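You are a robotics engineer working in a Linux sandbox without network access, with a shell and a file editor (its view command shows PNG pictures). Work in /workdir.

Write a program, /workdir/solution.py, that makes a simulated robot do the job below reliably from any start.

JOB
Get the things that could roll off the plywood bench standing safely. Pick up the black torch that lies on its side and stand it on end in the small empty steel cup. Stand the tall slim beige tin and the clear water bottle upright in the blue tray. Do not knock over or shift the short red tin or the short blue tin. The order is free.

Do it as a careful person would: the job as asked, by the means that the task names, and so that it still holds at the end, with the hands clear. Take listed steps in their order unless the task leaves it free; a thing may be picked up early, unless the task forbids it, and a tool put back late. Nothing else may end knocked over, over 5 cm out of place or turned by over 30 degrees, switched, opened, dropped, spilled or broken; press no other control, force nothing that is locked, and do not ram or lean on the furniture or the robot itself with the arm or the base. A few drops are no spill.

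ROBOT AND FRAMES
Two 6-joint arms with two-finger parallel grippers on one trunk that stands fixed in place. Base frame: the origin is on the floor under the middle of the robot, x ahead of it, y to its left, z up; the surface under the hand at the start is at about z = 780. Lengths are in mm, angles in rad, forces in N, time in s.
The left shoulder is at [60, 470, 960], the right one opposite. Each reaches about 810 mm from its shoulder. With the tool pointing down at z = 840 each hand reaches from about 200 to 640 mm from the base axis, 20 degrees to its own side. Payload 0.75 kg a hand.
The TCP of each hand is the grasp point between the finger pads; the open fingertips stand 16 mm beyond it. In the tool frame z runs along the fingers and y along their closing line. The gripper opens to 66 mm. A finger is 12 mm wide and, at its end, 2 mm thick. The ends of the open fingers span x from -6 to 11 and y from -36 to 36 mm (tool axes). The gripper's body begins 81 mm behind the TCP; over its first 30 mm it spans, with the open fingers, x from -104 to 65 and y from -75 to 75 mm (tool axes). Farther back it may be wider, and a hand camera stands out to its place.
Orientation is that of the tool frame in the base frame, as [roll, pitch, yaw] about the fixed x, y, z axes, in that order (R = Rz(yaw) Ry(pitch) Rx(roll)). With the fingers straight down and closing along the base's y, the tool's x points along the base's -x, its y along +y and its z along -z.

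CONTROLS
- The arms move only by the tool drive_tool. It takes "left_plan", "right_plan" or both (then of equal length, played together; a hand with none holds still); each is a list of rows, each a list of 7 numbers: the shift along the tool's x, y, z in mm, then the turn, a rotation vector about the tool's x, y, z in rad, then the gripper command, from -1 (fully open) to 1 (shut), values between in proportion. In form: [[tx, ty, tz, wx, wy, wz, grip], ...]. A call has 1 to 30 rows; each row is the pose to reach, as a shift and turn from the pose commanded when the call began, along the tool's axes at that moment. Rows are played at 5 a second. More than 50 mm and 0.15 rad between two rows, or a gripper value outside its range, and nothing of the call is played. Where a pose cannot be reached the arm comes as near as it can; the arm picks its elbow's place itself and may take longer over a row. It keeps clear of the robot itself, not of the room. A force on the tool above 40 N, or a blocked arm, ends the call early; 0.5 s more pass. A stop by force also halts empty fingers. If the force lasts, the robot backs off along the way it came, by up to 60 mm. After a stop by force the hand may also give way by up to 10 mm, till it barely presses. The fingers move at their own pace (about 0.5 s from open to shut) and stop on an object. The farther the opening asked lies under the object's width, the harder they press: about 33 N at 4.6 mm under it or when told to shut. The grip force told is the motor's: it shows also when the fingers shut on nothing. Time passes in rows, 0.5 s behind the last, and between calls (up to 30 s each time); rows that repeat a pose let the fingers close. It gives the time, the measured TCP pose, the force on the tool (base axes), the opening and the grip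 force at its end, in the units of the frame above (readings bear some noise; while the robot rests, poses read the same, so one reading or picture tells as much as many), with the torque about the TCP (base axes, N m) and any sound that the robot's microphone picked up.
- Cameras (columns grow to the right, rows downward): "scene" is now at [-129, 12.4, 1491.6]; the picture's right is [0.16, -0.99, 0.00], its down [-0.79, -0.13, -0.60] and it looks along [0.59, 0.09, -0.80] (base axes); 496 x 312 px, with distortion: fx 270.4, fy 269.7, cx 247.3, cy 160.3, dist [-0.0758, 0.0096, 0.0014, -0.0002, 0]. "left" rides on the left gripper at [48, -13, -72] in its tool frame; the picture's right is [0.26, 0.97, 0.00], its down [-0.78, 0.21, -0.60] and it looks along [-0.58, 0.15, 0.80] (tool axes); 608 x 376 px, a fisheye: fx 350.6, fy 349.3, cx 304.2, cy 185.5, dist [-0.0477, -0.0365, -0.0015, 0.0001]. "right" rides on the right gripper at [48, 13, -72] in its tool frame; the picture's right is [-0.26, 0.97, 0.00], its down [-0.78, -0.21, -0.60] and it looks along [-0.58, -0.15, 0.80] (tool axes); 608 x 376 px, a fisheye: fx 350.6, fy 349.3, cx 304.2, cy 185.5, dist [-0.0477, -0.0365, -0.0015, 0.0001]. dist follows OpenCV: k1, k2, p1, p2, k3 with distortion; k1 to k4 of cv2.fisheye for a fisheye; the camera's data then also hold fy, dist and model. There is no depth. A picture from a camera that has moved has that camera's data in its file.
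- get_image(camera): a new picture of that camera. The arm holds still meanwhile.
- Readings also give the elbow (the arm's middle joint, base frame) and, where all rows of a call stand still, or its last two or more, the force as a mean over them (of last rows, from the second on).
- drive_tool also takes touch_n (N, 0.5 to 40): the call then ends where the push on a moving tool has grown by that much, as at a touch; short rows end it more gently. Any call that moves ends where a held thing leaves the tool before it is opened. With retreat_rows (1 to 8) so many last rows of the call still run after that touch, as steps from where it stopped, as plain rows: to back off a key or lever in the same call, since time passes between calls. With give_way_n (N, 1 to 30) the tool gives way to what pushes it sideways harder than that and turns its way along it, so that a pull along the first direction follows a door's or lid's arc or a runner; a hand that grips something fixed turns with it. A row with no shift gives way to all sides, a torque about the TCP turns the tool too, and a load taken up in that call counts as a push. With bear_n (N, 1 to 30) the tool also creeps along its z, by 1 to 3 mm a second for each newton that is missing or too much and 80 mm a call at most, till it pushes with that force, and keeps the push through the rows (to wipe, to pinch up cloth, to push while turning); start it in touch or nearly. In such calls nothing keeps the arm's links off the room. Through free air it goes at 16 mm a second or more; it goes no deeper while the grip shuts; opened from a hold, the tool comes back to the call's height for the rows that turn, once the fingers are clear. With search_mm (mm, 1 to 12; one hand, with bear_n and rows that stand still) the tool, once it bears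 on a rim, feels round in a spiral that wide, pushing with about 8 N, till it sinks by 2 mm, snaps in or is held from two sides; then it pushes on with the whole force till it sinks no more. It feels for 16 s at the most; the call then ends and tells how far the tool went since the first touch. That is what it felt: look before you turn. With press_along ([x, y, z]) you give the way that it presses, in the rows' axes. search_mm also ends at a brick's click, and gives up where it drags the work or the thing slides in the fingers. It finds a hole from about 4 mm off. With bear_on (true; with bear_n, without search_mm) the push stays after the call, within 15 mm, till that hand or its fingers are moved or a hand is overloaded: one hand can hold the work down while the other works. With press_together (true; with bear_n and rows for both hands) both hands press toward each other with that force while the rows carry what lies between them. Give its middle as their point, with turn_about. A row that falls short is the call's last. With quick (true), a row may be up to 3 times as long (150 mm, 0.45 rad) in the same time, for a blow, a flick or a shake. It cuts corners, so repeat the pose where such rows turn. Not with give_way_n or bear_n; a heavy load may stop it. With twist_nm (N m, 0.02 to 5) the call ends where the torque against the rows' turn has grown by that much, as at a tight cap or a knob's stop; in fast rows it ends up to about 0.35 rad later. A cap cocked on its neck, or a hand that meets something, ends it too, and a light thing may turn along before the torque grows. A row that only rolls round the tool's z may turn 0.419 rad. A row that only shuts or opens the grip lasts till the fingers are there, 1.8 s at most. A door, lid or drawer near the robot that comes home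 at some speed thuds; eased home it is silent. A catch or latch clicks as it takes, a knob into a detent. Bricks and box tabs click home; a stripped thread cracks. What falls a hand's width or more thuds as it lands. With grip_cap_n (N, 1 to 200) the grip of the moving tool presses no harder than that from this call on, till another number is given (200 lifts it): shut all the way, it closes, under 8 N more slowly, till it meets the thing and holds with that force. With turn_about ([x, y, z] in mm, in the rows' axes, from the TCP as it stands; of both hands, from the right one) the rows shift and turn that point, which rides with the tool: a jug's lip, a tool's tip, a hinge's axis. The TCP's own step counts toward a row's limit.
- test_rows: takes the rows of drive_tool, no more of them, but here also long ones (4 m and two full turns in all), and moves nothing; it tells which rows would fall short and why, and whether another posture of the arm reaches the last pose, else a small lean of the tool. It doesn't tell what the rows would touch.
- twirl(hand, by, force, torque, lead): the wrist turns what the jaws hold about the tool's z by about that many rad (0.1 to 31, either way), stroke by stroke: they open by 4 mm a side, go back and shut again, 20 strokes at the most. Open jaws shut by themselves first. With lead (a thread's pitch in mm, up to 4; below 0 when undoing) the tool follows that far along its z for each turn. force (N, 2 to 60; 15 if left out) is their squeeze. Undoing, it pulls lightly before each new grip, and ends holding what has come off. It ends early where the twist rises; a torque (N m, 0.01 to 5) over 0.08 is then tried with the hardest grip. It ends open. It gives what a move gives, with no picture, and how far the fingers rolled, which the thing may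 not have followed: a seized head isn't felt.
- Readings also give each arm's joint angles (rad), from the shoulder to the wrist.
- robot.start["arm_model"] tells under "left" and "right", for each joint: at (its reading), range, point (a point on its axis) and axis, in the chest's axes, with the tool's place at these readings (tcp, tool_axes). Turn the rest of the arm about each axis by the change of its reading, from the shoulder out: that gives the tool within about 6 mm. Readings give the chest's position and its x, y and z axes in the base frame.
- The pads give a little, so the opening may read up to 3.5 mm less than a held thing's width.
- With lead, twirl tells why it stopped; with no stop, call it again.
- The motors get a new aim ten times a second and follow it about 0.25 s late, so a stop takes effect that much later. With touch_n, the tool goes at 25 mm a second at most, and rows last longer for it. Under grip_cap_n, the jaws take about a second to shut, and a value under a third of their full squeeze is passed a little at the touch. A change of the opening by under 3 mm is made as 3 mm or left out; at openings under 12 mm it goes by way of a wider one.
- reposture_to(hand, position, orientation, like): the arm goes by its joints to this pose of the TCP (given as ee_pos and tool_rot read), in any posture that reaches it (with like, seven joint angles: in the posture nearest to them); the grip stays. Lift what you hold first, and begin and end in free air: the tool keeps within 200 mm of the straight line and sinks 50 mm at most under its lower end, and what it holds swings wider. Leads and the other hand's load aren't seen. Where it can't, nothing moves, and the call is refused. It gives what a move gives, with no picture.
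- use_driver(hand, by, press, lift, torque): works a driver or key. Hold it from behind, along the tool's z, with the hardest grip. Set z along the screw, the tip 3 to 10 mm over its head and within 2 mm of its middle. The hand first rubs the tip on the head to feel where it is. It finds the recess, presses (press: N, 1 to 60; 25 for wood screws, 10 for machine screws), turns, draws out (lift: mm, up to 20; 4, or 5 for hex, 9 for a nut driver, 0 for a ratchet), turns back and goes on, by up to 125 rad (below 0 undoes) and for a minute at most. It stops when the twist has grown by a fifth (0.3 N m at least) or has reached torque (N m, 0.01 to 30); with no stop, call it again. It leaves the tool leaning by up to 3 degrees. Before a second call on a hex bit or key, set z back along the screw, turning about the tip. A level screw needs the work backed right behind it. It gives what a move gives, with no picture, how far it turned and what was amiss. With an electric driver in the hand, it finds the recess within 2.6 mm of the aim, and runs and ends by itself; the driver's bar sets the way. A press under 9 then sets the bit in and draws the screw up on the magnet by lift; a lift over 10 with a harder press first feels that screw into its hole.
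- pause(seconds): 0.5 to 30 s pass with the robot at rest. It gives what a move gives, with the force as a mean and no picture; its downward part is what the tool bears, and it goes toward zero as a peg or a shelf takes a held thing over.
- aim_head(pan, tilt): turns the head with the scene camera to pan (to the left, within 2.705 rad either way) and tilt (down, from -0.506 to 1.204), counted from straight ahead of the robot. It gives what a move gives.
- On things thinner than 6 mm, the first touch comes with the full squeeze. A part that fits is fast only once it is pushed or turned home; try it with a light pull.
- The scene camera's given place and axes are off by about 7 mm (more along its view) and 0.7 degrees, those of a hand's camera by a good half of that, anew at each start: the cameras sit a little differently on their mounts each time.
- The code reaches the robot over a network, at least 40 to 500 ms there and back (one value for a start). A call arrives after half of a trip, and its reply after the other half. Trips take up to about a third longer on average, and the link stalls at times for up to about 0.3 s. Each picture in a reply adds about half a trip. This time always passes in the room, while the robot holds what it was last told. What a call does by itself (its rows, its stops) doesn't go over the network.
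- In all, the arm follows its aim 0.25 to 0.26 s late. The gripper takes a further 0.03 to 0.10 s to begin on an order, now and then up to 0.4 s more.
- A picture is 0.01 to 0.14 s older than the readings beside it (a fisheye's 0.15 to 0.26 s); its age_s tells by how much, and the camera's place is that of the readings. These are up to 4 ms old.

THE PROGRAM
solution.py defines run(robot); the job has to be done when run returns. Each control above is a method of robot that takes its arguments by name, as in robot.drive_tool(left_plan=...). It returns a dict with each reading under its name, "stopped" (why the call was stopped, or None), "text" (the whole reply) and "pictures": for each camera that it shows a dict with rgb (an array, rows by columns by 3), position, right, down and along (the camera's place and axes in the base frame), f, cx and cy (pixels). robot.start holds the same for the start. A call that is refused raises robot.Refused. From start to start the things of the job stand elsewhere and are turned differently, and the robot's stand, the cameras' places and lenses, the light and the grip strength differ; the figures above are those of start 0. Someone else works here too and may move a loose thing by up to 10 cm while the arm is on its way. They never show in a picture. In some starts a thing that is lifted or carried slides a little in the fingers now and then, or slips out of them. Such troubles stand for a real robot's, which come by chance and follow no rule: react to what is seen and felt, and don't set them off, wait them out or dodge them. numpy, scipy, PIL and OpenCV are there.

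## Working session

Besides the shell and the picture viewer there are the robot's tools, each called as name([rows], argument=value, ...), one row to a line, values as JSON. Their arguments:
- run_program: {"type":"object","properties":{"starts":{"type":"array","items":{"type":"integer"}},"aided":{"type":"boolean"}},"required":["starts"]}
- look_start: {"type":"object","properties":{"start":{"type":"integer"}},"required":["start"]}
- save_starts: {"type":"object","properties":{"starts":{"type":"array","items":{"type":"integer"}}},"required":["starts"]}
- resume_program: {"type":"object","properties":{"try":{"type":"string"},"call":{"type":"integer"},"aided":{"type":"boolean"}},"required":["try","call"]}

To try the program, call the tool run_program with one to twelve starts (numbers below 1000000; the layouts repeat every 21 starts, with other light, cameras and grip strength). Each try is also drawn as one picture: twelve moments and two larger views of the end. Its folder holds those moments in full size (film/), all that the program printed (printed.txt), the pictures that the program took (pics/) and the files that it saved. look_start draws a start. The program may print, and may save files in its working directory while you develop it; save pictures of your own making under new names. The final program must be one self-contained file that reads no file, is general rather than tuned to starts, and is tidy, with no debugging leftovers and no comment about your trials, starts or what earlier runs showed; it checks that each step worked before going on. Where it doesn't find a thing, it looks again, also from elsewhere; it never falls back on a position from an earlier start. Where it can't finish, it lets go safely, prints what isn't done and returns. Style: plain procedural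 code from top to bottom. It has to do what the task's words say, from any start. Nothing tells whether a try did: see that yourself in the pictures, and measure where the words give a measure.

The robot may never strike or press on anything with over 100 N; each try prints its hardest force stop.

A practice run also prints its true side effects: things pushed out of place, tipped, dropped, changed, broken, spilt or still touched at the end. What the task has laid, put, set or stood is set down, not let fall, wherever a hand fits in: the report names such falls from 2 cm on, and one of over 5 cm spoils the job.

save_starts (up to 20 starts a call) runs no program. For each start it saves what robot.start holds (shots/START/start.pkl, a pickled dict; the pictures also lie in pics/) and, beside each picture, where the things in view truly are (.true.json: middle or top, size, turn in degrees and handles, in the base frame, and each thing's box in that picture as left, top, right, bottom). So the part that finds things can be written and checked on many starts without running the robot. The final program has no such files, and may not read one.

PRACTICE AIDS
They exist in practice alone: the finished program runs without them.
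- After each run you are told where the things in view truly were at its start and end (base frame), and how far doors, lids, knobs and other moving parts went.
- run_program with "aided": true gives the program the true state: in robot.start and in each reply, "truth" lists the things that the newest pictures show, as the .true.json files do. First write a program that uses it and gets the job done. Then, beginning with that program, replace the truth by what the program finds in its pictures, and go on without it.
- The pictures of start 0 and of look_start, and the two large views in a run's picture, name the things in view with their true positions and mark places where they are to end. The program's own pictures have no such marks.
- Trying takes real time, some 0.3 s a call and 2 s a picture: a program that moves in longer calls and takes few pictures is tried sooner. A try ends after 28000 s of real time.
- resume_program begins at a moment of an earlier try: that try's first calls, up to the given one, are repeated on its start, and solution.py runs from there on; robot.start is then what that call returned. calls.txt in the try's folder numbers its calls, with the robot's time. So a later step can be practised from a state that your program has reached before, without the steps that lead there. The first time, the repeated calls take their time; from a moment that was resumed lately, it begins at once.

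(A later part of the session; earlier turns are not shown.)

View /workdir/v/a.png

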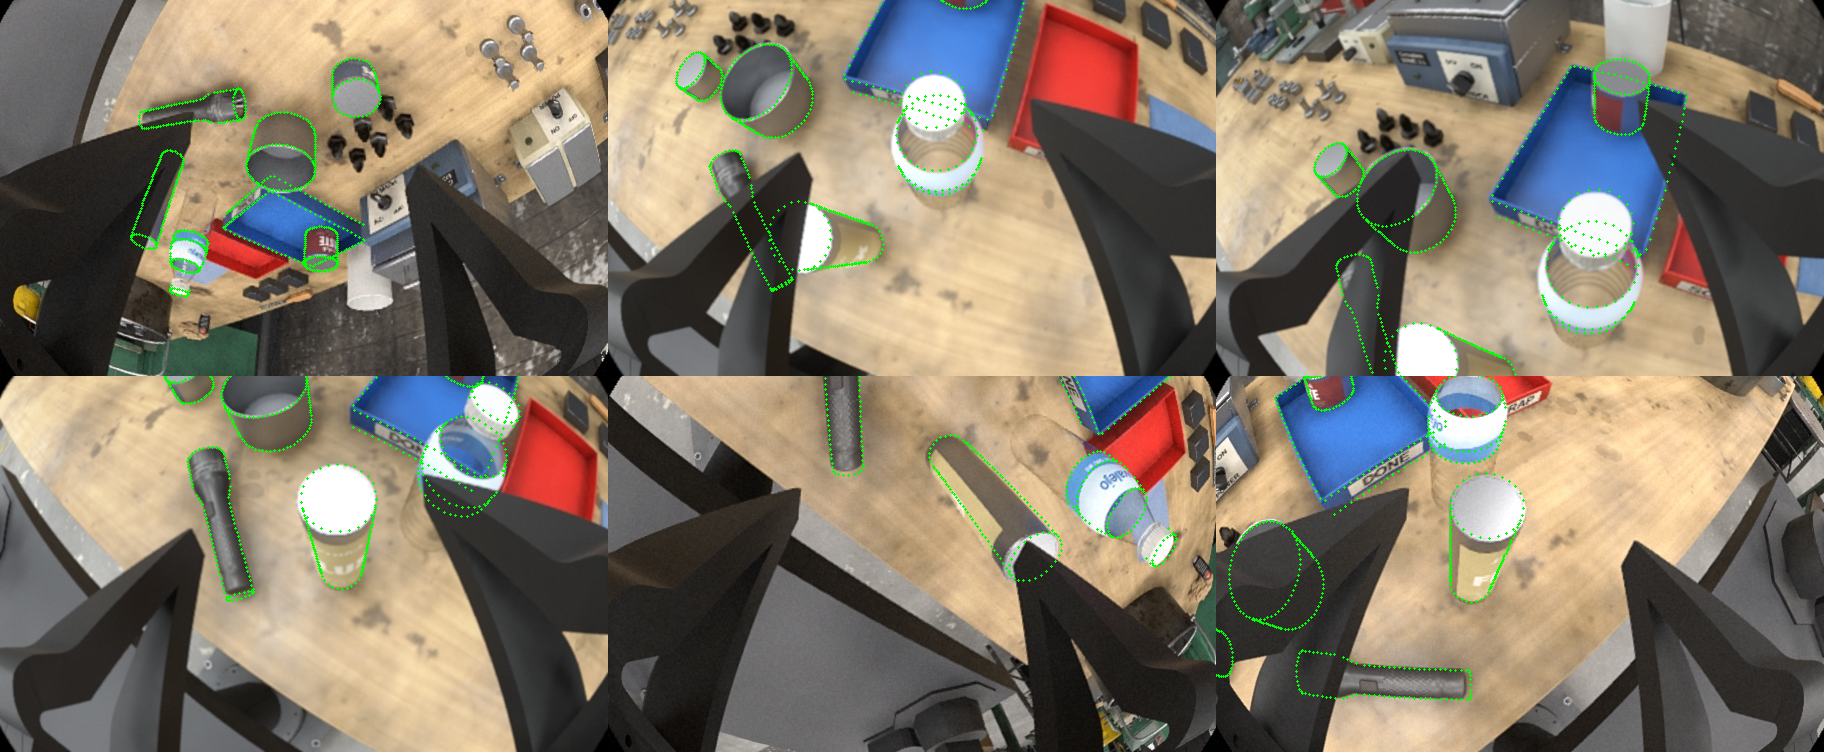

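```bash
cd /workdir; wc -l src/*.py; cat src/1_base.py src/2_camera.py
```

```text
  121 src/1_base.py
   92 src/2_camera.py
  125 src/3_calib.py
  236 src/4_find.py
  574 total
"""Stand the torch in the steel cup, and the tall tin and the water bottle in the blue tray.

The arms are first calibrated against the scene camera by means of the marks on the bench.
Things are found by fitting their outlines to the pictures. Each one is then moved along a
path checked for clearance, with a look before every grasp and release, and the bench is
surveyed again until all three are seen standing in their places. Lengths are in mm.
"""
import itertools
from types import SimpleNamespace

import cv2
import numpy as np
from scipy.spatial.transform import Rotation

BENCH = 780.0
UP = np.array([0.0, 0.0, 1.0])
SIDE = {"left": 1, "right": -1}
OPENING = 66.0


# ---------------------------------------------------------------- geometry

def unit(v):
    return v / (np.linalg.norm(v, axis=-1, keepdims=True) + 1e-9)


def turn(rotvec):
    return Rotation.from_rotvec(rotvec).as_matrix()


def rotvec_of(R):
    return Rotation.from_matrix(R).as_rotvec()


def rot_z(a):
    c, s = np.cos(a), np.sin(a)
    return np.array([[c, -s, 0], [s, c, 0], [0, 0, 1.0]])


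def rot_y(a):
    c, s = np.cos(a), np.sin(a)
    return np.array([[c, 0, s], [0, 1.0, 0], [-s, 0, c]])


def compose(a, b):
    """Poses are pairs (position, rotation matrix); b is given in the frame of a."""
    return a[0] + a[1] @ b[0], a[1] @ b[1]


def inverse(pose):
    return -pose[1].T @ pose[0], pose[1].T


def shifted(pose, by):
    return pose[0] + by, pose[1]


def lean(pose):
    """Angle in degrees between the z axis of a pose and the vertical."""
    return np.degrees(np.arccos(np.clip(pose[1][2, 2], -1, 1)))


# ---------------------------------------------------------------- arm kinematics

UPPER_ARM = np.array([60.0, 0.0, 300.0])
FOREARM = 300.0
HAND = 200.0

# An arm's calibration: joint offsets, turn and shift of its base, turn and shift of its camera.
OFFSETS, BASE_TURN, BASE_SHIFT = slice(0, 6), slice(6, 9), slice(9, 12)
CAMERA_TURN, CAMERA_SHIFT = slice(12, 15), slice(15, 18)
ARM_SPREAD = np.repeat([0.01, 0.05, 0.005, 9.0, 0.007, 5.0], 3)


def shoulder(hand):
    return np.array([60.0, 470.0 * SIDE[hand], 960.0])


def forward(hand, q):
    """Nominal tool pose for six joint angles."""
    s = SIDE[hand]
    R = rot_z(-s * q[0]) @ rot_y(q[1])
    elbow = shoulder(hand) + R @ UPPER_ARM
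    R = R @ rot_y(q[2])
    wrist = elbow + R[:, 2] * FOREARM
    R = R @ rot_z(-s * q[3]) @ rot_y(q[4]) @ rot_z(-s * q[5])
    return wrist + R[:, 2] * HAND, R


def backward(hand, pose):
    """The two sets of joint angles (wrist bent either way) for a nominal pose, or none."""
    s = SIDE[hand]
    w = pose[0] - pose[1][:, 2] * HAND - shoulder(hand)
    upper, crook = np.linalg.norm(UPPER_ARM), np.arctan2(UPPER_ARM[0], UPPER_ARM[2])
    cosine = (w @ w - upper ** 2 - FOREARM ** 2) / (2 * upper * FOREARM)
    if abs(cosine) > 1:
        return []
    bend = np.arccos(cosine)
    heading = np.arctan2(w[1], w[0])
    pitch = np.arctan2(np.hypot(w[0], w[1]), w[2])
    pitch -= np.arctan2(FOREARM * np.sin(bend), upper + FOREARM * cosine)
    M = (rot_z(heading) @ rot_y(pitch + bend)).T @ pose[1]
    return [np.array([-s * heading, pitch - crook, bend + crook,
                      -s * np.arctan2(g * M[1, 2], g * M[0, 2]),
                      g * np.arccos(np.clip(M[2, 2], -1, 1)),
                      -s * np.arctan2(g * M[2, 1], -g * M[2, 0])]) for g in (1, -1)]


def base_error(hand, cal):
    R = turn(cal[BASE_TURN])
    return shoulder(hand) - R @ shoulder(hand) + cal[BASE_SHIFT], R


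def tool_pose(hand, q, cal):
    """Where the tool truly is at these joint readings."""
    return compose(base_error(hand, cal), forward(hand, q + cal[OFFSETS]))


def joints_of(reading, hand):
    return np.array(reading[hand + "_joint angles"], float)[[0, 1, 3, 4, 5, 6]]


# ---------------------------------------------------------------- cameras

# Outline of one open fingertip in the tool frame, and the corners of what a finger hides.
FINGERTIP = np.array([[12.2, 54.1, -15], [6.7, 34.45, 19.5], [-4.05, 34.4, 19.5], [-20.6, 39.1, -25]])
FINGER_HULL = np.vstack([FINGERTIP, [[-30, 41, -55], [0, 75, -70], [26, 62, -52], [19, 61, -38]]])


def given_pose(picture):
    u, _, vt = np.linalg.svd(np.array([picture[k] for k in ("right", "down", "along")], float).T)
    return np.array(picture["position"], float), u @ vt


def make_view(picture, pose):
    """A picture with its lens data, gradients and colours measured against the plywood."""
    view = SimpleNamespace(pose=pose, fisheye=picture.get("model") == "fisheye", fields={},
                           focal=np.array([picture["f"], picture["fy"]]),
                           centre=np.array([picture["cx"], picture["cy"]]),
                           dist=np.array(picture["dist"], float))
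    smooth = cv2.GaussianBlur(picture["rgb"].astype(np.float32), (0, 0), 0.9) + 6
    r, g, b = cv2.split(smooth)
    light, warm, tint = (r + g + b) / 3, np.log(r / b), np.log(g * g / (r * b))
    woody = (warm > 0.2) & (warm < 1.0) & (abs(tint - 0.1) < 0.25) & (light > 70)
    if woody.sum() < 500:
        woody = light > 0
    level = np.percentile(light[woody], 60)
    view.light = light = light / level
    warm, tint = warm - np.median(warm[woody]), tint - np.median(tint[woody])
    grey = ramp(warm, -0.18, -0.36) * ramp(warm, -1.15, -0.85) * ramp(tint, -0.45, -0.3)
    view.colour = {
        "wood": (abs(warm) < 0.28) & (abs(tint) < 0.14) & (light > 0.45),
        "grey": grey * ramp(light, 0.25, 0.45),
        "dark": ramp(light, 0.85, 0.65) * ramp(warm, -0.05, -0.25) * ramp(warm, -1.15, -0.85),
        "white": ramp(warm, -0.18, -0.36) * ramp(light, 0.7, 0.95),
        "blue": ramp(warm, -0.75, -1.0),
    }
    channels = np.dstack([light, (r - b) / level, (2 * g - r - b) / level]).astype(np.float32)
    gx, gy = (cv2.Sobel(channels, cv2.CV_32F, *d, scale=0.125) for d in ((1, 0), (0, 1)))
    view.tensor = np.dstack([(gx * gx).sum(2), (gx * gy).sum(2), (gy * gy).sum(2)])
    view.free = np.zeros(light.shape, np.uint8)
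    view.free[3:-3, 3:-3] = 1
    return view


def ramp(x, zero, one):
    return np.clip((x - zero) / (one - zero), 0, 1)


def to_pixels(view, local):
    """Pixels of points given in the camera's own frame."""
    x, y, z, d = local[..., 0], local[..., 1], local[..., 2], view.dist.tolist()
    if view.fisheye:
        r = np.sqrt(x * x + y * y) + 1e-6
        angle = np.minimum(np.arctan2(r, z), 1.3)
        a2 = angle * angle
        scale = angle * (1 + a2 * (d[0] + a2 * (d[1] + a2 * (d[2] + a2 * d[3])))) / r
        u, v = x * scale, y * scale
    else:
        x, y = x / np.maximum(z, 1), y / np.maximum(z, 1)
        r2 = np.minimum(x * x + y * y, 3)
        k = 1 + r2 * (d[0] + r2 * (d[1] + r2 * d[4]))
        u = x * k + 2 * d[2] * x * y + d[3] * (r2 + 2 * x * x)
        v = y * k + d[2] * (r2 + 2 * y * y) + 2 * d[3] * x * y
    return (np.stack([u, v], -1) * view.focal + view.centre).astype(np.float32)


def project(view, points, pose=None):
    position, R = pose or view.pose
    return to_pixels(view, (points - position) @ R)


def sample(image, pixels, mode=cv2.INTER_LINEAR):
    """Values of an image at a two-dimensional array of pixels; zero outside it."""
    return cv2.remap(image, np.ascontiguousarray(pixels, np.float32), None, mode)


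def hide_fingers(view, mount, width):
    for s in (1, -1):
        corners = (FINGER_HULL - [0, (OPENING - width) / 2, 0]) * [1, s, 1]
        rim = np.linspace(corners, np.roll(corners, -1, 0), 6, axis=1).reshape(-1, 3)
        polygon = [project(view, rim, mount).astype(np.int32)]
        cv2.fillPoly(view.free, polygon, 0)
        cv2.polylines(view.free, polygon, True, 0, 9)


def hide_balls(view, centres, radii):
    local = (centres - view.pose[0]) @ view.pose[1]
    sizes = view.focal[0] * radii / np.maximum(local[:, 2], 1)
    for (u, v), size, depth in zip(to_pixels(view, local), sizes, local[:, 2]):
        if depth > 60:
            cv2.circle(view.free, (int(u), int(v)), int(size + 2), 0, -1)
```

```bash
cd /workdir; cat src/3_calib.py src/4_find.py; cat dev.py; cat t1.py t2.py
```

```text
# ---------------------------------------------------------------- calibration

SCENE_SPREAD = np.repeat([0.012, 7.0], 3)


def nudged(pose, rotvec, shift):
    return pose[0] + shift, turn(rotvec) @ pose[1]


def camera_mount(nominal, cal):
    """The camera in the tool frame. It turns about the fingertips, which fix its shift."""
    R, tips = turn(cal[CAMERA_TURN]), UP * FINGERTIP[1, 2]
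    return tips + R @ (nominal[0] + cal[CAMERA_SHIFT] - tips), R @ nominal[1]


def mount_from_fingertips(views, nominal):
    """Shift of a hand's camera on its mount, from where its pictures show the open fingertips."""
    image = np.mean([np.log(v.light + 0.06) for v in views], 0).astype(np.float32)
    gradient = np.dstack([cv2.Sobel(image, cv2.CV_32F, *d) for d in ((1, 0), (0, 1))])
    edge = np.linspace(FINGERTIP[:-1], FINGERTIP[1:], 12, axis=1)[:, 1:-1]
    along = np.repeat(unit(np.diff(FINGERTIP, axis=0)), 10, 0)
    mirror = np.repeat([[1, 1, 1], [1, -1, 1]], 30, 0)
    points, along = np.tile(edge.reshape(-1, 3), (2, 1)) * mirror, np.tile(along, (2, 1)) * mirror
    d = unit(project(views[0], points + along, nominal) - project(views[0], points, nominal))
    outward = np.c_[-d[:, 1], d[:, 0]] * mirror[:, 1:2]
    shift = np.zeros(3)
    for step, count in ((1.0, 18), (0.4, 5), (0.1, 5)):
        steps = np.arange(-count, count + 1) * step
        shifts = shift + np.array(list(itertools.product(steps, repeat=3)))
        shifts = shifts[np.linalg.norm(shifts - shift, axis=1) <= count * step]
        field = cv2.GaussianBlur(gradient, (0, 0), max(0.5, 2 * step))
        contrast = (sample(field, project(views[0], points - shifts[:, None], nominal)) * outward).sum(2)
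        shift = shifts[np.tanh(contrast).mean(1).argmax()]
    return shift


def bench_map(view, pose, cell):
    """The marks on the plywood as seen from above, where they can be seen, and the map's grid."""
    x, y = np.meshgrid(np.arange(200, 800, cell), np.arange(-640, 640, cell), indexing="ij")
    grid = np.dstack([x, y, np.full_like(x, BENCH)])
    pixels, sight = project(view, grid, pose), unit(grid - pose[0])
    bare = cv2.erode(view.colour["wood"].astype(np.uint8), np.ones((5, 5), np.uint8)) * view.free
    mask = sample(bare, pixels, cv2.INTER_NEAREST) * (sight @ pose[1][:, 2] > 0.5) * (sight[..., 2] < -0.4)
    mask = mask.astype(np.float32)
    image = sample(np.log(view.light).astype(np.float32), pixels) * mask
    fine, broad = (cv2.GaussianBlur(image, (0, 0), s / cell) / (cv2.GaussianBlur(mask, (0, 0), s / cell) + 1e-4)
                   for s in (2.5 if view.fisheye else 1.2, 9.0))
    return np.clip(fine - broad, -0.12, 0.06) * mask, mask, grid


def match_patches(seen, reference, half, reach):
    """Pairs of bench points at which two maps show the same marks."""
    (a, mask_a, grid), (b, mask_b, _) = seen, reference
    cell, margin = grid[1, 0, 0] - grid[0, 0, 0], half + reach
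    b, mask_b = np.pad(b, reach), np.pad(mask_b, reach)
    offsets, pairs = np.arange(-half, half + 1), []
    for i, j in itertools.product(*(range(half, n - half, half * 2 // 3) for n in a.shape)):
        patch = np.s_[i - half:i + half + 1, j - half:j + half + 1]
        window = np.s_[i - half:i + margin + reach + 1, j - half:j + margin + reach + 1]
        if mask_a[patch].mean() < 0.7 or mask_b[window].mean() < 0.4:
            continue
        score = cv2.matchTemplate(b[window], a[patch], cv2.TM_CCOEFF_NORMED)
        y, x = np.unravel_index(score.argmax(), score.shape)
        if score[y, x] < 0.55 or min(x, y) == 0 or max(x, y) == 2 * reach:
            continue
        n = score[y - 1:y + 2, x - 1:x + 2]
        cross = (n[0, 2] + n[2, 0] - n[2, 2] - n[0, 0]) / 4
        curvature = np.array([[2 * n[1, 1] - n[2, 1] - n[0, 1], cross], [cross, 2 * n[1, 1] - n[1, 2] - n[1, 0]]])
        if np.linalg.eigvalsh(curvature)[0] < 0.004 * cell ** 2:
            continue
        peak = np.linalg.solve(curvature, [n[2, 1] - n[0, 1], n[1, 2] - n[1, 0]]) / 2 + [y - reach, x - reach]
        energy = a[patch] ** 2 / (a[patch] ** 2).sum()
        point = grid[i, j] + cell * np.array([energy.sum(1) @ offsets, energy.sum(0) @ offsets, 0])
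        pairs.append([point, point + cell * np.r_[peak, 0]])
    return np.array(pairs).reshape(-1, 2, 3)


def on_bench(pose, rays):
    rays = rays @ pose[1].T
    return pose[0][:2] + rays[:, :2] * ((BENCH - pose[0][2]) / rays[:, 2:])


def solve_calibration(scene, shots, mounts):
    """Fit the errors of the scene camera and both arms so that all pictures agree on the bench.

    shots are (hand, joint readings, view). Returns the scene camera's pose, each arm's
    calibration, and for each arm how many of its pictures came to agree with the scene picture.
    """
    part = {"left": slice(6, 24), "right": slice(24, 42)}
    prior, spread = np.zeros(42), np.r_[SCENE_SPREAD, ARM_SPREAD, ARM_SPREAD]
    for hand in SIDE:
        views = [view for h, _, view in shots if h == hand]
        prior[part[hand]][CAMERA_SHIFT] = mount_from_fingertips(views, mounts[hand])
        spread[part[hand]][CAMERA_SHIFT] = 0.2
        for view in views:
            hide_fingers(view, camera_mount(mounts[hand], prior[part[hand]]), OPENING)

    def poses(x):
        return nudged(scene.pose, x[:3], x[3:6]), [
            compose(tool_pose(h, q, x[part[h]]), camera_mount(mounts[h], x[part[h]])) for h, q, _ in shots]

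    def misses(x):
        above, cameras = poses(x)
        gaps = [on_bench(c, own) - on_bench(above, other) for c, (own, other) in zip(cameras, rays)]
        return np.vstack(gaps) * (scene.pose[0][2] - BENCH) / (above[0][2] - BENCH)

    x = prior.copy()
    for cell, half, reach, scales in ((3.0, 14, 24, (40, 25, 15, 10, 6, 4, 3)), (3.0, 12, 6, (6, 4, 2, 2)),
                                      (1.5, 18, 4, (2, 1, 1)), (1.5, 18, 3, (1, 0.7, 0.7))):
        above, cameras = poses(x)
        reference, rays = bench_map(scene, above, cell), []
        for (_, _, view), camera in zip(shots, cameras):
            pairs = match_patches(bench_map(view, camera, cell), reference, half, reach)
            rays.append(((pairs[:, 0] - camera[0]) @ camera[1], (pairs[:, 1] - above[0]) @ above[1]))
        for scale in scales:
            miss = misses(x)
            weight = 0.5 / (scale + (miss ** 2).sum(1, keepdims=True) / scale)
            J = np.array([((misses(x + step * 1e-3) - miss) * weight).ravel() * 1e3 for step in np.diag(spread)])
            x -= spread * np.linalg.solve(J @ J.T + np.eye(42), J @ (miss * weight).ravel() + (x - prior) / spread)
    close = np.split(np.linalg.norm(misses(x), axis=1) < 1.5, np.cumsum([len(r[0]) for r in rays])[:-1])
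    agreeing = {hand: sum(h == hand and c.sum() > max(25, 0.4 * len(c)) for (h, _, _), c in zip(shots, close))
                for hand in SIDE}
    return poses(x)[0], {hand: x[part[hand]] for hand in SIDE}, agreeing


# ---------------------------------------------------------------- finding things

# A thing's frame has its origin in the middle of the end it stands on, and z along its axis.
# walls: (height, radius) at both ends of a stretch whose flanks show in a picture.
# rings: (height, radius, slopes in degrees of the normals of the faces that meet there).
# spots: (height, radius, slope of the normal, colour).
FOOT, BAND, LID, OPEN = (-90, 0), (0, 0), (0, 90), (-90, 90)
SHAPES = {
    "torch": dict(
        height=167, radius=22, walls=[(0, 21.7, 38, 21.7), (42, 21, 60, 14.5), (64, 14.2, 167, 14.2)],
        rings=[(0, 21.5, FOOT), (167, 14, LID)],
        spots=[(8, 21, 0, "dark"), (48, 18, 0, "dark"), (90, 14, 0, "dark"), (125, 14, 0, "dark"), (158, 14, 0, "dark")]),
    "tin": dict(
        height=170, radius=21, walls=[(0, 21, 170, 21)], rings=[(0, 21, FOOT), (170, 21, LID)],
        spots=[(170, 12, 90, "grey"), (0, 12, -90, "grey")]),
    "bottle": dict(
        height=206, radius=32, walls=[(103, 32, 134, 32), (136, 31.5, 156, 25.5), (194, 16, 206, 16)],
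        rings=[(103, 32, BAND), (120, 32, BAND), (156, 25.5, OPEN), (206, 15.7, LID)],
        spots=[(111, 32, 0, "blue"), (128, 32, 0, "white"), (146, 28, 15, "white"), (205, 8, 80, "white")]),
    "cup": dict(
        height=70, radius=50, walls=[(0, 47, 70, 49)], rings=[(0, 47, FOOT), (70, 48.5, OPEN)],
        spots=[(70, 30, 90, "grey"), (70, -30, 90, "grey")]),
    "blue tin": dict(
        height=50, radius=29, walls=[(0, 29, 50, 29)], rings=[(0, 29, FOOT), (50, 29, LID)],
        spots=[(50, 16, 90, "grey"), (50, -16, 90, "grey")]),
    "red tin": dict(
        height=70, radius=34, walls=[(0, 34, 70, 34)], rings=[(0, 34, FOOT), (70, 34, LID)],
        spots=[(70, 20, 90, "grey"), (70, -20, 90, "grey")]),
}
TRAY = np.array([120.0, 85.0, 35.0])
FLOOR = {"tray": 3.0, "cup": 4.0}


def round_outline(shape, eye, spacing):
    """Edge points of a round thing, their directions and whether they show, for eyes in its frame."""
    eye = eye.astype(np.float32)
    away, above = np.hypot(eye[:, :1], eye[:, 1:2]) + 1e-3, eye[:, 2:]
    facing = np.arctan2(eye[:, 1:2], eye[:, :1])
    points, directions, shown = [], [], []
    for h0, r0, h1, r1 in shape["walls"]:
        count = max(1, round((h1 - h0) / spacing))
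        h, r = (np.float32(a + (b - a) * (np.arange(count) + 0.5) / count) for a, b in ((h0, h1), (r0, r1)))
        slope = (r1 - r0) / (h1 - h0)
        cosine = (r0 + slope * (above - h0)) / away
        for side in (1, -1):
            angle = facing + side * np.arccos(np.clip(cosine, -1, 1)) + 0 * h
            c, s = np.cos(angle), np.sin(angle)
            points.append(np.dstack([r * c, r * s, h + 0 * c]))
            directions.append(np.dstack([slope * c, slope * s, 1 + 0 * c]))
            shown.append(abs(cosine + 0 * h) < 0.9)
    for h, r, slopes in shape["rings"]:
        around = np.linspace(0, 2 * np.pi, max(8, round(2 * np.pi * r / spacing)), False, dtype=np.float32)
        c, s = np.cos(facing + around), np.sin(facing + around)
        points.append(np.dstack([r * c, r * s, h + 0 * c]))
        directions.append(np.dstack([-s, c, 0 * c]))
        shown.append(np.any([np.cos(a) * (away * np.cos(around) - r) + np.sin(a) * (above - h) > 0.05 * away
                             for a in np.radians(slopes)], 0))
    return np.hstack(points), np.hstack(directions), np.hstack(shown)


def outline(name, eye, spacing):
    if name != "tray":
        return round_outline(SHAPES[name], eye, spacing)
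    corners = np.array([[1, 1, 1], [-1, 1, 1], [-1, -1, 1], [1, -1, 1]]) * (TRAY - [1, 1, 0])
    sides, count = np.roll(corners, -1, 0) - corners, round(100 / spacing)
    points = (corners[:, None] + sides[:, None] * (np.arange(count)[:, None] + 0.5) / count).reshape(1, -1, 3)
    directions = np.repeat(unit(sides), count, 0)[None]
    foot, outward = points * [1, 1, 0], np.cross(directions, UP)
    shown = ((eye[:, None] - foot) * outward).sum(2) > 0
    points, directions = np.hstack([points, foot]), np.hstack([directions, directions])
    return np.repeat(points, len(eye), 0), np.repeat(directions, len(eye), 0), np.hstack([shown | True, shown])


def colour_spots(name, eye):
    """(points, whether they show, colour) for each patch of a thing that has a known colour."""
    if name == "tray":
        points = np.array(list(itertools.product((-105, -50, 10, 105), (-65, 65), [TRAY[2]])))
        return [(np.repeat(points[None], len(eye), 0), np.ones((len(eye), 1)), "blue")]
    angle = np.arctan2(eye[:, 1:2], eye[:, :1]) + np.array([-0.6, 0, 0.6])
    spots = []
    for h, r, slope, colour in SHAPES[name]["spots"]:
        points = np.dstack([r * np.cos(angle), r * np.sin(angle), h + 0 * angle])
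        normal = np.dstack([np.cos(angle), np.sin(angle), 0 * angle]) * np.cos(np.radians(slope))
        normal = normal + UP * np.sin(np.radians(slope))
        spots.append((points, (unit(eye[:, None] - points) * normal).sum(2) > 0.15, colour))
    return spots


def in_camera(view, positions, rotations):
    """For many poses of a thing: the camera's place in its frame, and a function for its pixels."""
    eye = np.einsum("ni,nij->nj", view.pose[0] - positions, rotations)
    into = np.swapaxes(view.pose[1].T @ rotations, 1, 2).astype(np.float32)
    return eye, lambda points: to_pixels(view, (points - eye[:, None]).astype(np.float32) @ into)


def edge_field(view, blur):
    """Strength and doubled direction of the picture's edges, spread over so many pixels."""
    blur = max(1, round(blur))
    if blur not in view.fields:
        xx, xy, yy = cv2.split(view.tensor)
        field = np.dstack([xx - yy, 2 * xy])
        size = np.linalg.norm(field, axis=2, keepdims=True) + 1e-9
        field = cv2.GaussianBlur(field / size * np.sqrt(size) / (np.sqrt(size) + 0.025), (0, 0), blur)
        view.fields[blur] = (field * (0.8 + 0.4 * blur)).astype(np.float32)
    return view.fields[blur]


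def colour_match(name, views, positions, rotations):
    total, weight = 0.25, 0.5
    for view in views:
        eye, pixels_of = in_camera(view, positions, rotations)
        for points, shown, colour in colour_spots(name, eye):
            pixels = pixels_of(points)
            seen = shown * sample(view.free, pixels, cv2.INTER_NEAREST)
            total = total + (seen * sample(view.colour[colour], pixels)).sum(1)
            weight = weight + seen.sum(1)
    return total / weight


def edge_match(name, views, positions, rotations, step):
    total, weight = 0.0, 8.0
    for view in views:
        eye, pixels_of = in_camera(view, positions, rotations)
        points, directions, shown = outline(name, eye, 14)
        pixels = pixels_of(points)
        dx, dy = np.moveaxis(unit(pixels_of(points + directions) - pixels), 2, 0)
        blur = 0.5 * step * view.focal[0] / np.median(np.linalg.norm(eye - UP * 80, axis=1))
        field = sample(edge_field(view, min(blur, 8)), pixels)
        seen = shown * sample(view.free, pixels, cv2.INTER_NEAREST)
        total = total + (seen * np.clip(field[..., 0] * (dy * dy - dx * dx) - field[..., 1] * 2 * dx * dy, -0.3, 1)).sum(1)
        weight = weight + seen.sum(1)
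    return total / weight


def nearest_edges(name, view, pose, reach):
    """For each outline point in view: point, normal in the picture, pixels to its edge, clearness."""
    eye, pixels_of = in_camera(view, pose[0][None], pose[1][None])
    points, directions, shown = outline(name, eye, 5 if view.fisheye else 7)
    pixels = pixels_of(points)
    along = unit(pixels_of(points + directions) - pixels)[0]
    keep = (shown * sample(view.free, pixels, cv2.INTER_NEAREST))[0] > 0
    if not keep.any():
        return np.zeros((0, 3)), np.zeros((0, 2)), np.zeros(0), np.zeros(0)
    points, pixels, normal = points[0, keep], pixels[0, keep], along[keep, ::-1] * [1, -1]
    reach = max(1.5, reach * view.focal[0] / np.linalg.norm(points - eye, axis=1).mean())
    steps = np.arange(-round(4 * reach) - 1, round(4 * reach) + 2) / 4
    probes = pixels[:, None] + normal[:, None] * steps[:, None]
    xx, xy, yy = np.moveaxis(sample(view.tensor, probes, cv2.INTER_CUBIC), 2, 0)
    nx, ny = normal[:, :1], normal[:, 1:]
    across = np.maximum(xx * nx * nx + 2 * xy * nx * ny + yy * ny * ny, 1e-12)
    strength = np.sqrt(across)
    clear = strength / (strength + 0.015) * ramp(across / (abs(xx + yy) + 1e-12), 0.7, 0.92)
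    clear[:, 1:-1] *= (strength[:, 1:-1] >= strength[:, :-2]) & (strength[:, 1:-1] >= strength[:, 2:])
    clear[:, [0, -1]] = 0
    clear *= sample(view.free, probes, cv2.INTER_NEAREST)
    best = (clear * np.exp(-0.7 * (steps / reach) ** 2)).argmax(1)
    return points, normal, steps[best], clear[np.arange(len(best)), best]


def fit(name, views, pose, frame, spread, reach=6.0):
    """Refine a pose on the pictures' edges and rate it from 0 to 1.

    The thing may turn about and shift along the axes of frame by about spread (rad, mm).
    """
    spread = np.array(spread, float)

    def posed(x):
        x = x * spread
        return compose(frame, compose((x[3:], turn(x[:3])), compose(inverse(frame), pose)))

    x = np.zeros(6)
    for span in (reach, reach, 0.6 * reach, 0.4 * reach, 2.0, 1.5):
        now, trials = posed(x), [posed(x + step * 0.05) for step in np.eye(6)]
        rows, gaps, weights = [], [], []
        for view in views:
            points, normal, gap, clear = nearest_edges(name, view, now, span)
            pixels = [project(view, points @ R.T + p) for p, R in [now] + trials]
            rows.append(np.array([((other - pixels[0]) * normal).sum(1) / 0.05 for other in pixels[1:]]).T)
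            slack = max(1.0, 0.35 * span * view.focal[0] / np.linalg.norm(now[0] + now[1][:, 2] * 100 - view.pose[0]))
            gaps.append(np.c_[gap, np.full(len(gap), slack)])
            weights.append(clear ** 2)
        J, (gap, slack), clear = np.vstack(rows), np.vstack(gaps).T, np.concatenate(weights)
        step = np.zeros(6)
        for _ in range(4):
            weight = clear / (1 + ((gap - J @ step) / slack) ** 2) / slack ** 2
            step = np.linalg.solve(J.T * weight @ J + np.eye(6), J.T @ (weight * gap) - x)
        x += step
    pose = posed(x)
    clear = np.concatenate([nearest_edges(name, view, pose, 1.5)[3] for view in views])
    edges = ramp(clear, 0.15, 0.55).sum() / (len(clear) + 10)
    return pose, edges * (0.4 + 0.6 * colour_match(name, views, pose[0][None], pose[1][None])[0])


def resting_poses(name, area, step, lying):
    """Poses on a grid over area (x from, x to, y from, y to) in which a thing could rest."""
    x, y = np.meshgrid(np.arange(area[0], area[1], step), np.arange(area[2], area[3], step))
    middles = np.c_[x.ravel(), y.ravel(), np.full(x.size, BENCH)]
    if name == "tray":
        rests = [(np.zeros(3), rot_z(a)) for a in np.radians(np.arange(-90, 90, 5))]
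    elif lying:
        shape, droop = SHAPES[name], 0.058 * (name == "torch")
        rest = np.array([-shape["height"] / 2, 0, shape["radius"] + 38 * droop]), rot_y(np.pi / 2 + droop)
        rests = [compose((np.zeros(3), rot_z(a)), rest) for a in np.radians(np.arange(0, 360, 8))]
    else:
        rests = [(np.zeros(3), np.eye(3))]
    return (np.vstack([middles + p for p, _ in rests]), np.repeat([R for _, R in rests], len(middles), 0))


def middle(name, pose):
    return pose[0] + pose[1][:, 2] * (SHAPES[name]["height"] / 2 if name in SHAPES else 0)


def find(name, views, area, lying=False, raised=0.0):
    """The best fitting pose of a thing that rests within area, and its rating."""
    step = 7 if lying or name == "tray" else 4
    positions, rotations = resting_poses(name, area, step, lying)
    positions = positions + UP * raised

    def in_batches(match, *more):
        return np.concatenate([match(name, views, positions[i:i + 4000], rotations[i:i + 4000], *more)
                               for i in range(0, len(positions), 4000)])

    colours = in_batches(colour_match)
    keep = np.argsort(-colours)[:30000 if name == "tin" else 8000]
    positions, rotations = positions[keep], rotations[keep]
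    scores = in_batches(edge_match, step) * (0.4 + 0.6 * colours[keep])
    best = (None, 0.0)
    for _ in range(5):
        k = scores.argmax()
        pose = positions[k], rotations[k]
        spread = [0.01 if lying else 0.002] * 2 + [0.2, 10, 10, 1.5]
        best = max(best, fit(name, views, pose, (middle(name, pose), np.eye(3)), spread, step), key=lambda f: f[1])
        scores[np.linalg.norm(positions - pose[0], axis=1) < 15] = -1
    return best

import glob,pickle,json,time,sys,os
for f in sorted(glob.glob('/workdir/src/*.py')): exec(compile(open(f).read(),f,'exec'))
np.set_printoptions(suppress=True,linewidth=170,precision=2)
def start(s): return pickle.load(open(f'/workdir/shots/{s}/start.pkl','rb'))
def truth(s):
    T={}
    for cc in ['scene','left','right']:
        for t in json.load(open(f'/workdir/shots/{s%21}/pics/000_{cc}.true.json'))['things']: T[t['name']]=t
    return T
def save(n,rgb): cv2.imwrite('/workdir/v/'+n+'.png',rgb[...,::-1])
def tile(ims,cols):
    H=max(i.shape[0] for i in ims);W=max(i.shape[1] for i in ims); rows=(len(ims)+cols-1)//cols
    M=np.zeros((rows*H,cols*W,3),np.uint8)
    for k,i in enumerate(ims):
        r,c=divmod(k,cols); M[r*H:r*H+i.shape[0],c*W:c*W+i.shape[1]]=i
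    return M
def nominal_mounts(d):
    return {h:compose(inverse((np.array(d[h+'_ee_pos']),Rotation.from_euler('xyz',d[h+'_tool_rot']).as_matrix())),given_pose(d['pictures'][h])) for h in SIDE}
def load_run(d):
    s=int(d.split('start')[1]); log=pickle.load(open(d+'/log.pkl','rb')); out=[]
    for n,k,r in log:
        if 'left_ee_pos' in r: last=r
        for c,p in r['pictures'].items():
            v=make_view(p,given_pose(p)); v.rgb=p['rgb']; out.append((c,None if c=='scene' else joints_of(last,c),v))
    return s,out
NAMES={'torch':'torch','tin':'flux tin','bottle':'water bottle','cup':'counting cup','tray':'blue tray','blue tin':'tips tin','red tin':'paste tin'}
def draw(im,view,name,pose,k=1,col=(0,255,0)):
    eye,px=in_camera(view,pose[0][None],pose[1][None]); P,D,S=outline(name,eye,5)
    for u,v in px(P)[S]:
        if abs(u)<2000 and abs(v)<2000: cv2.circle(im,(int((u+.5)*k),int((v+.5)*k)),1,col,-1)
from dev import *
for d in sorted(glob.glob('runs/00[34]*')):
    s,V=load_run(d); shots=[v for v in V if v[0]!='scene']; M=nominal_mounts(start(s)); t=time.time()
    sp,cal,ok=solve_calibration(V[0][2],shots,M); print(s,ok,round(time.time()-t,1),sp[0]-V[0][2].pose[0])
    for h in SIDE: c=cal[h]; print('  ',np.degrees(c[:9]),c[9:12],np.degrees(c[12:15]),c[15:]+M[h][0])
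    for h,q,v in shots: v.pose=compose(tool_pose(h,q,cal[h]),camera_mount(M[h],cal[h]))
    V[0][2].pose=sp
    pickle.dump([V[0]]+shots,open(d+'/views.pkl','wb'))
save('a',tile([v.rgb//(2-v.free[...,None])+np.uint8([0,60,0])*(1-v.free[...,None]) for h,q,v in shots[:2]],2))
from dev import *
out={}
for d in sorted(glob.glob('runs/004*')):
    s=int(d.split('start')[1]); V=pickle.load(open(d+'/views.pkl','rb')); T=truth(s); views=[v for h,q,v in V[:3]]; F={}
    line=''
    for n in NAMES:
        t=time.time(); p,q=find(n,views,(230,790,-480,480),n=='torch',3.*(n=='red tin')); F[n]=p
        p1,q1=find(n,views[:1],(230,790,-480,480),n=='torch',3.*(n=='red tin'))
        line+='%s %s %.2f (%s %.2f) %.0fs | '%(n,(middle(n,p)-T[NAMES[n]]['centre'])[:2].round(0),q,np.linalg.norm(p1[0]-p[0]).round(0),q1,time.time()-t)
    print(s,line); pickle.dump(F,open(d+'/found.pkl','wb'))
ims=[]
for i in (1,4,5,6,10,13):
    v=V[i][2]; im=v.rgb.copy()
    for n in F: draw(im,v,n,F[n])
    ims.append(im)
save('a',tile(ims,3))
```

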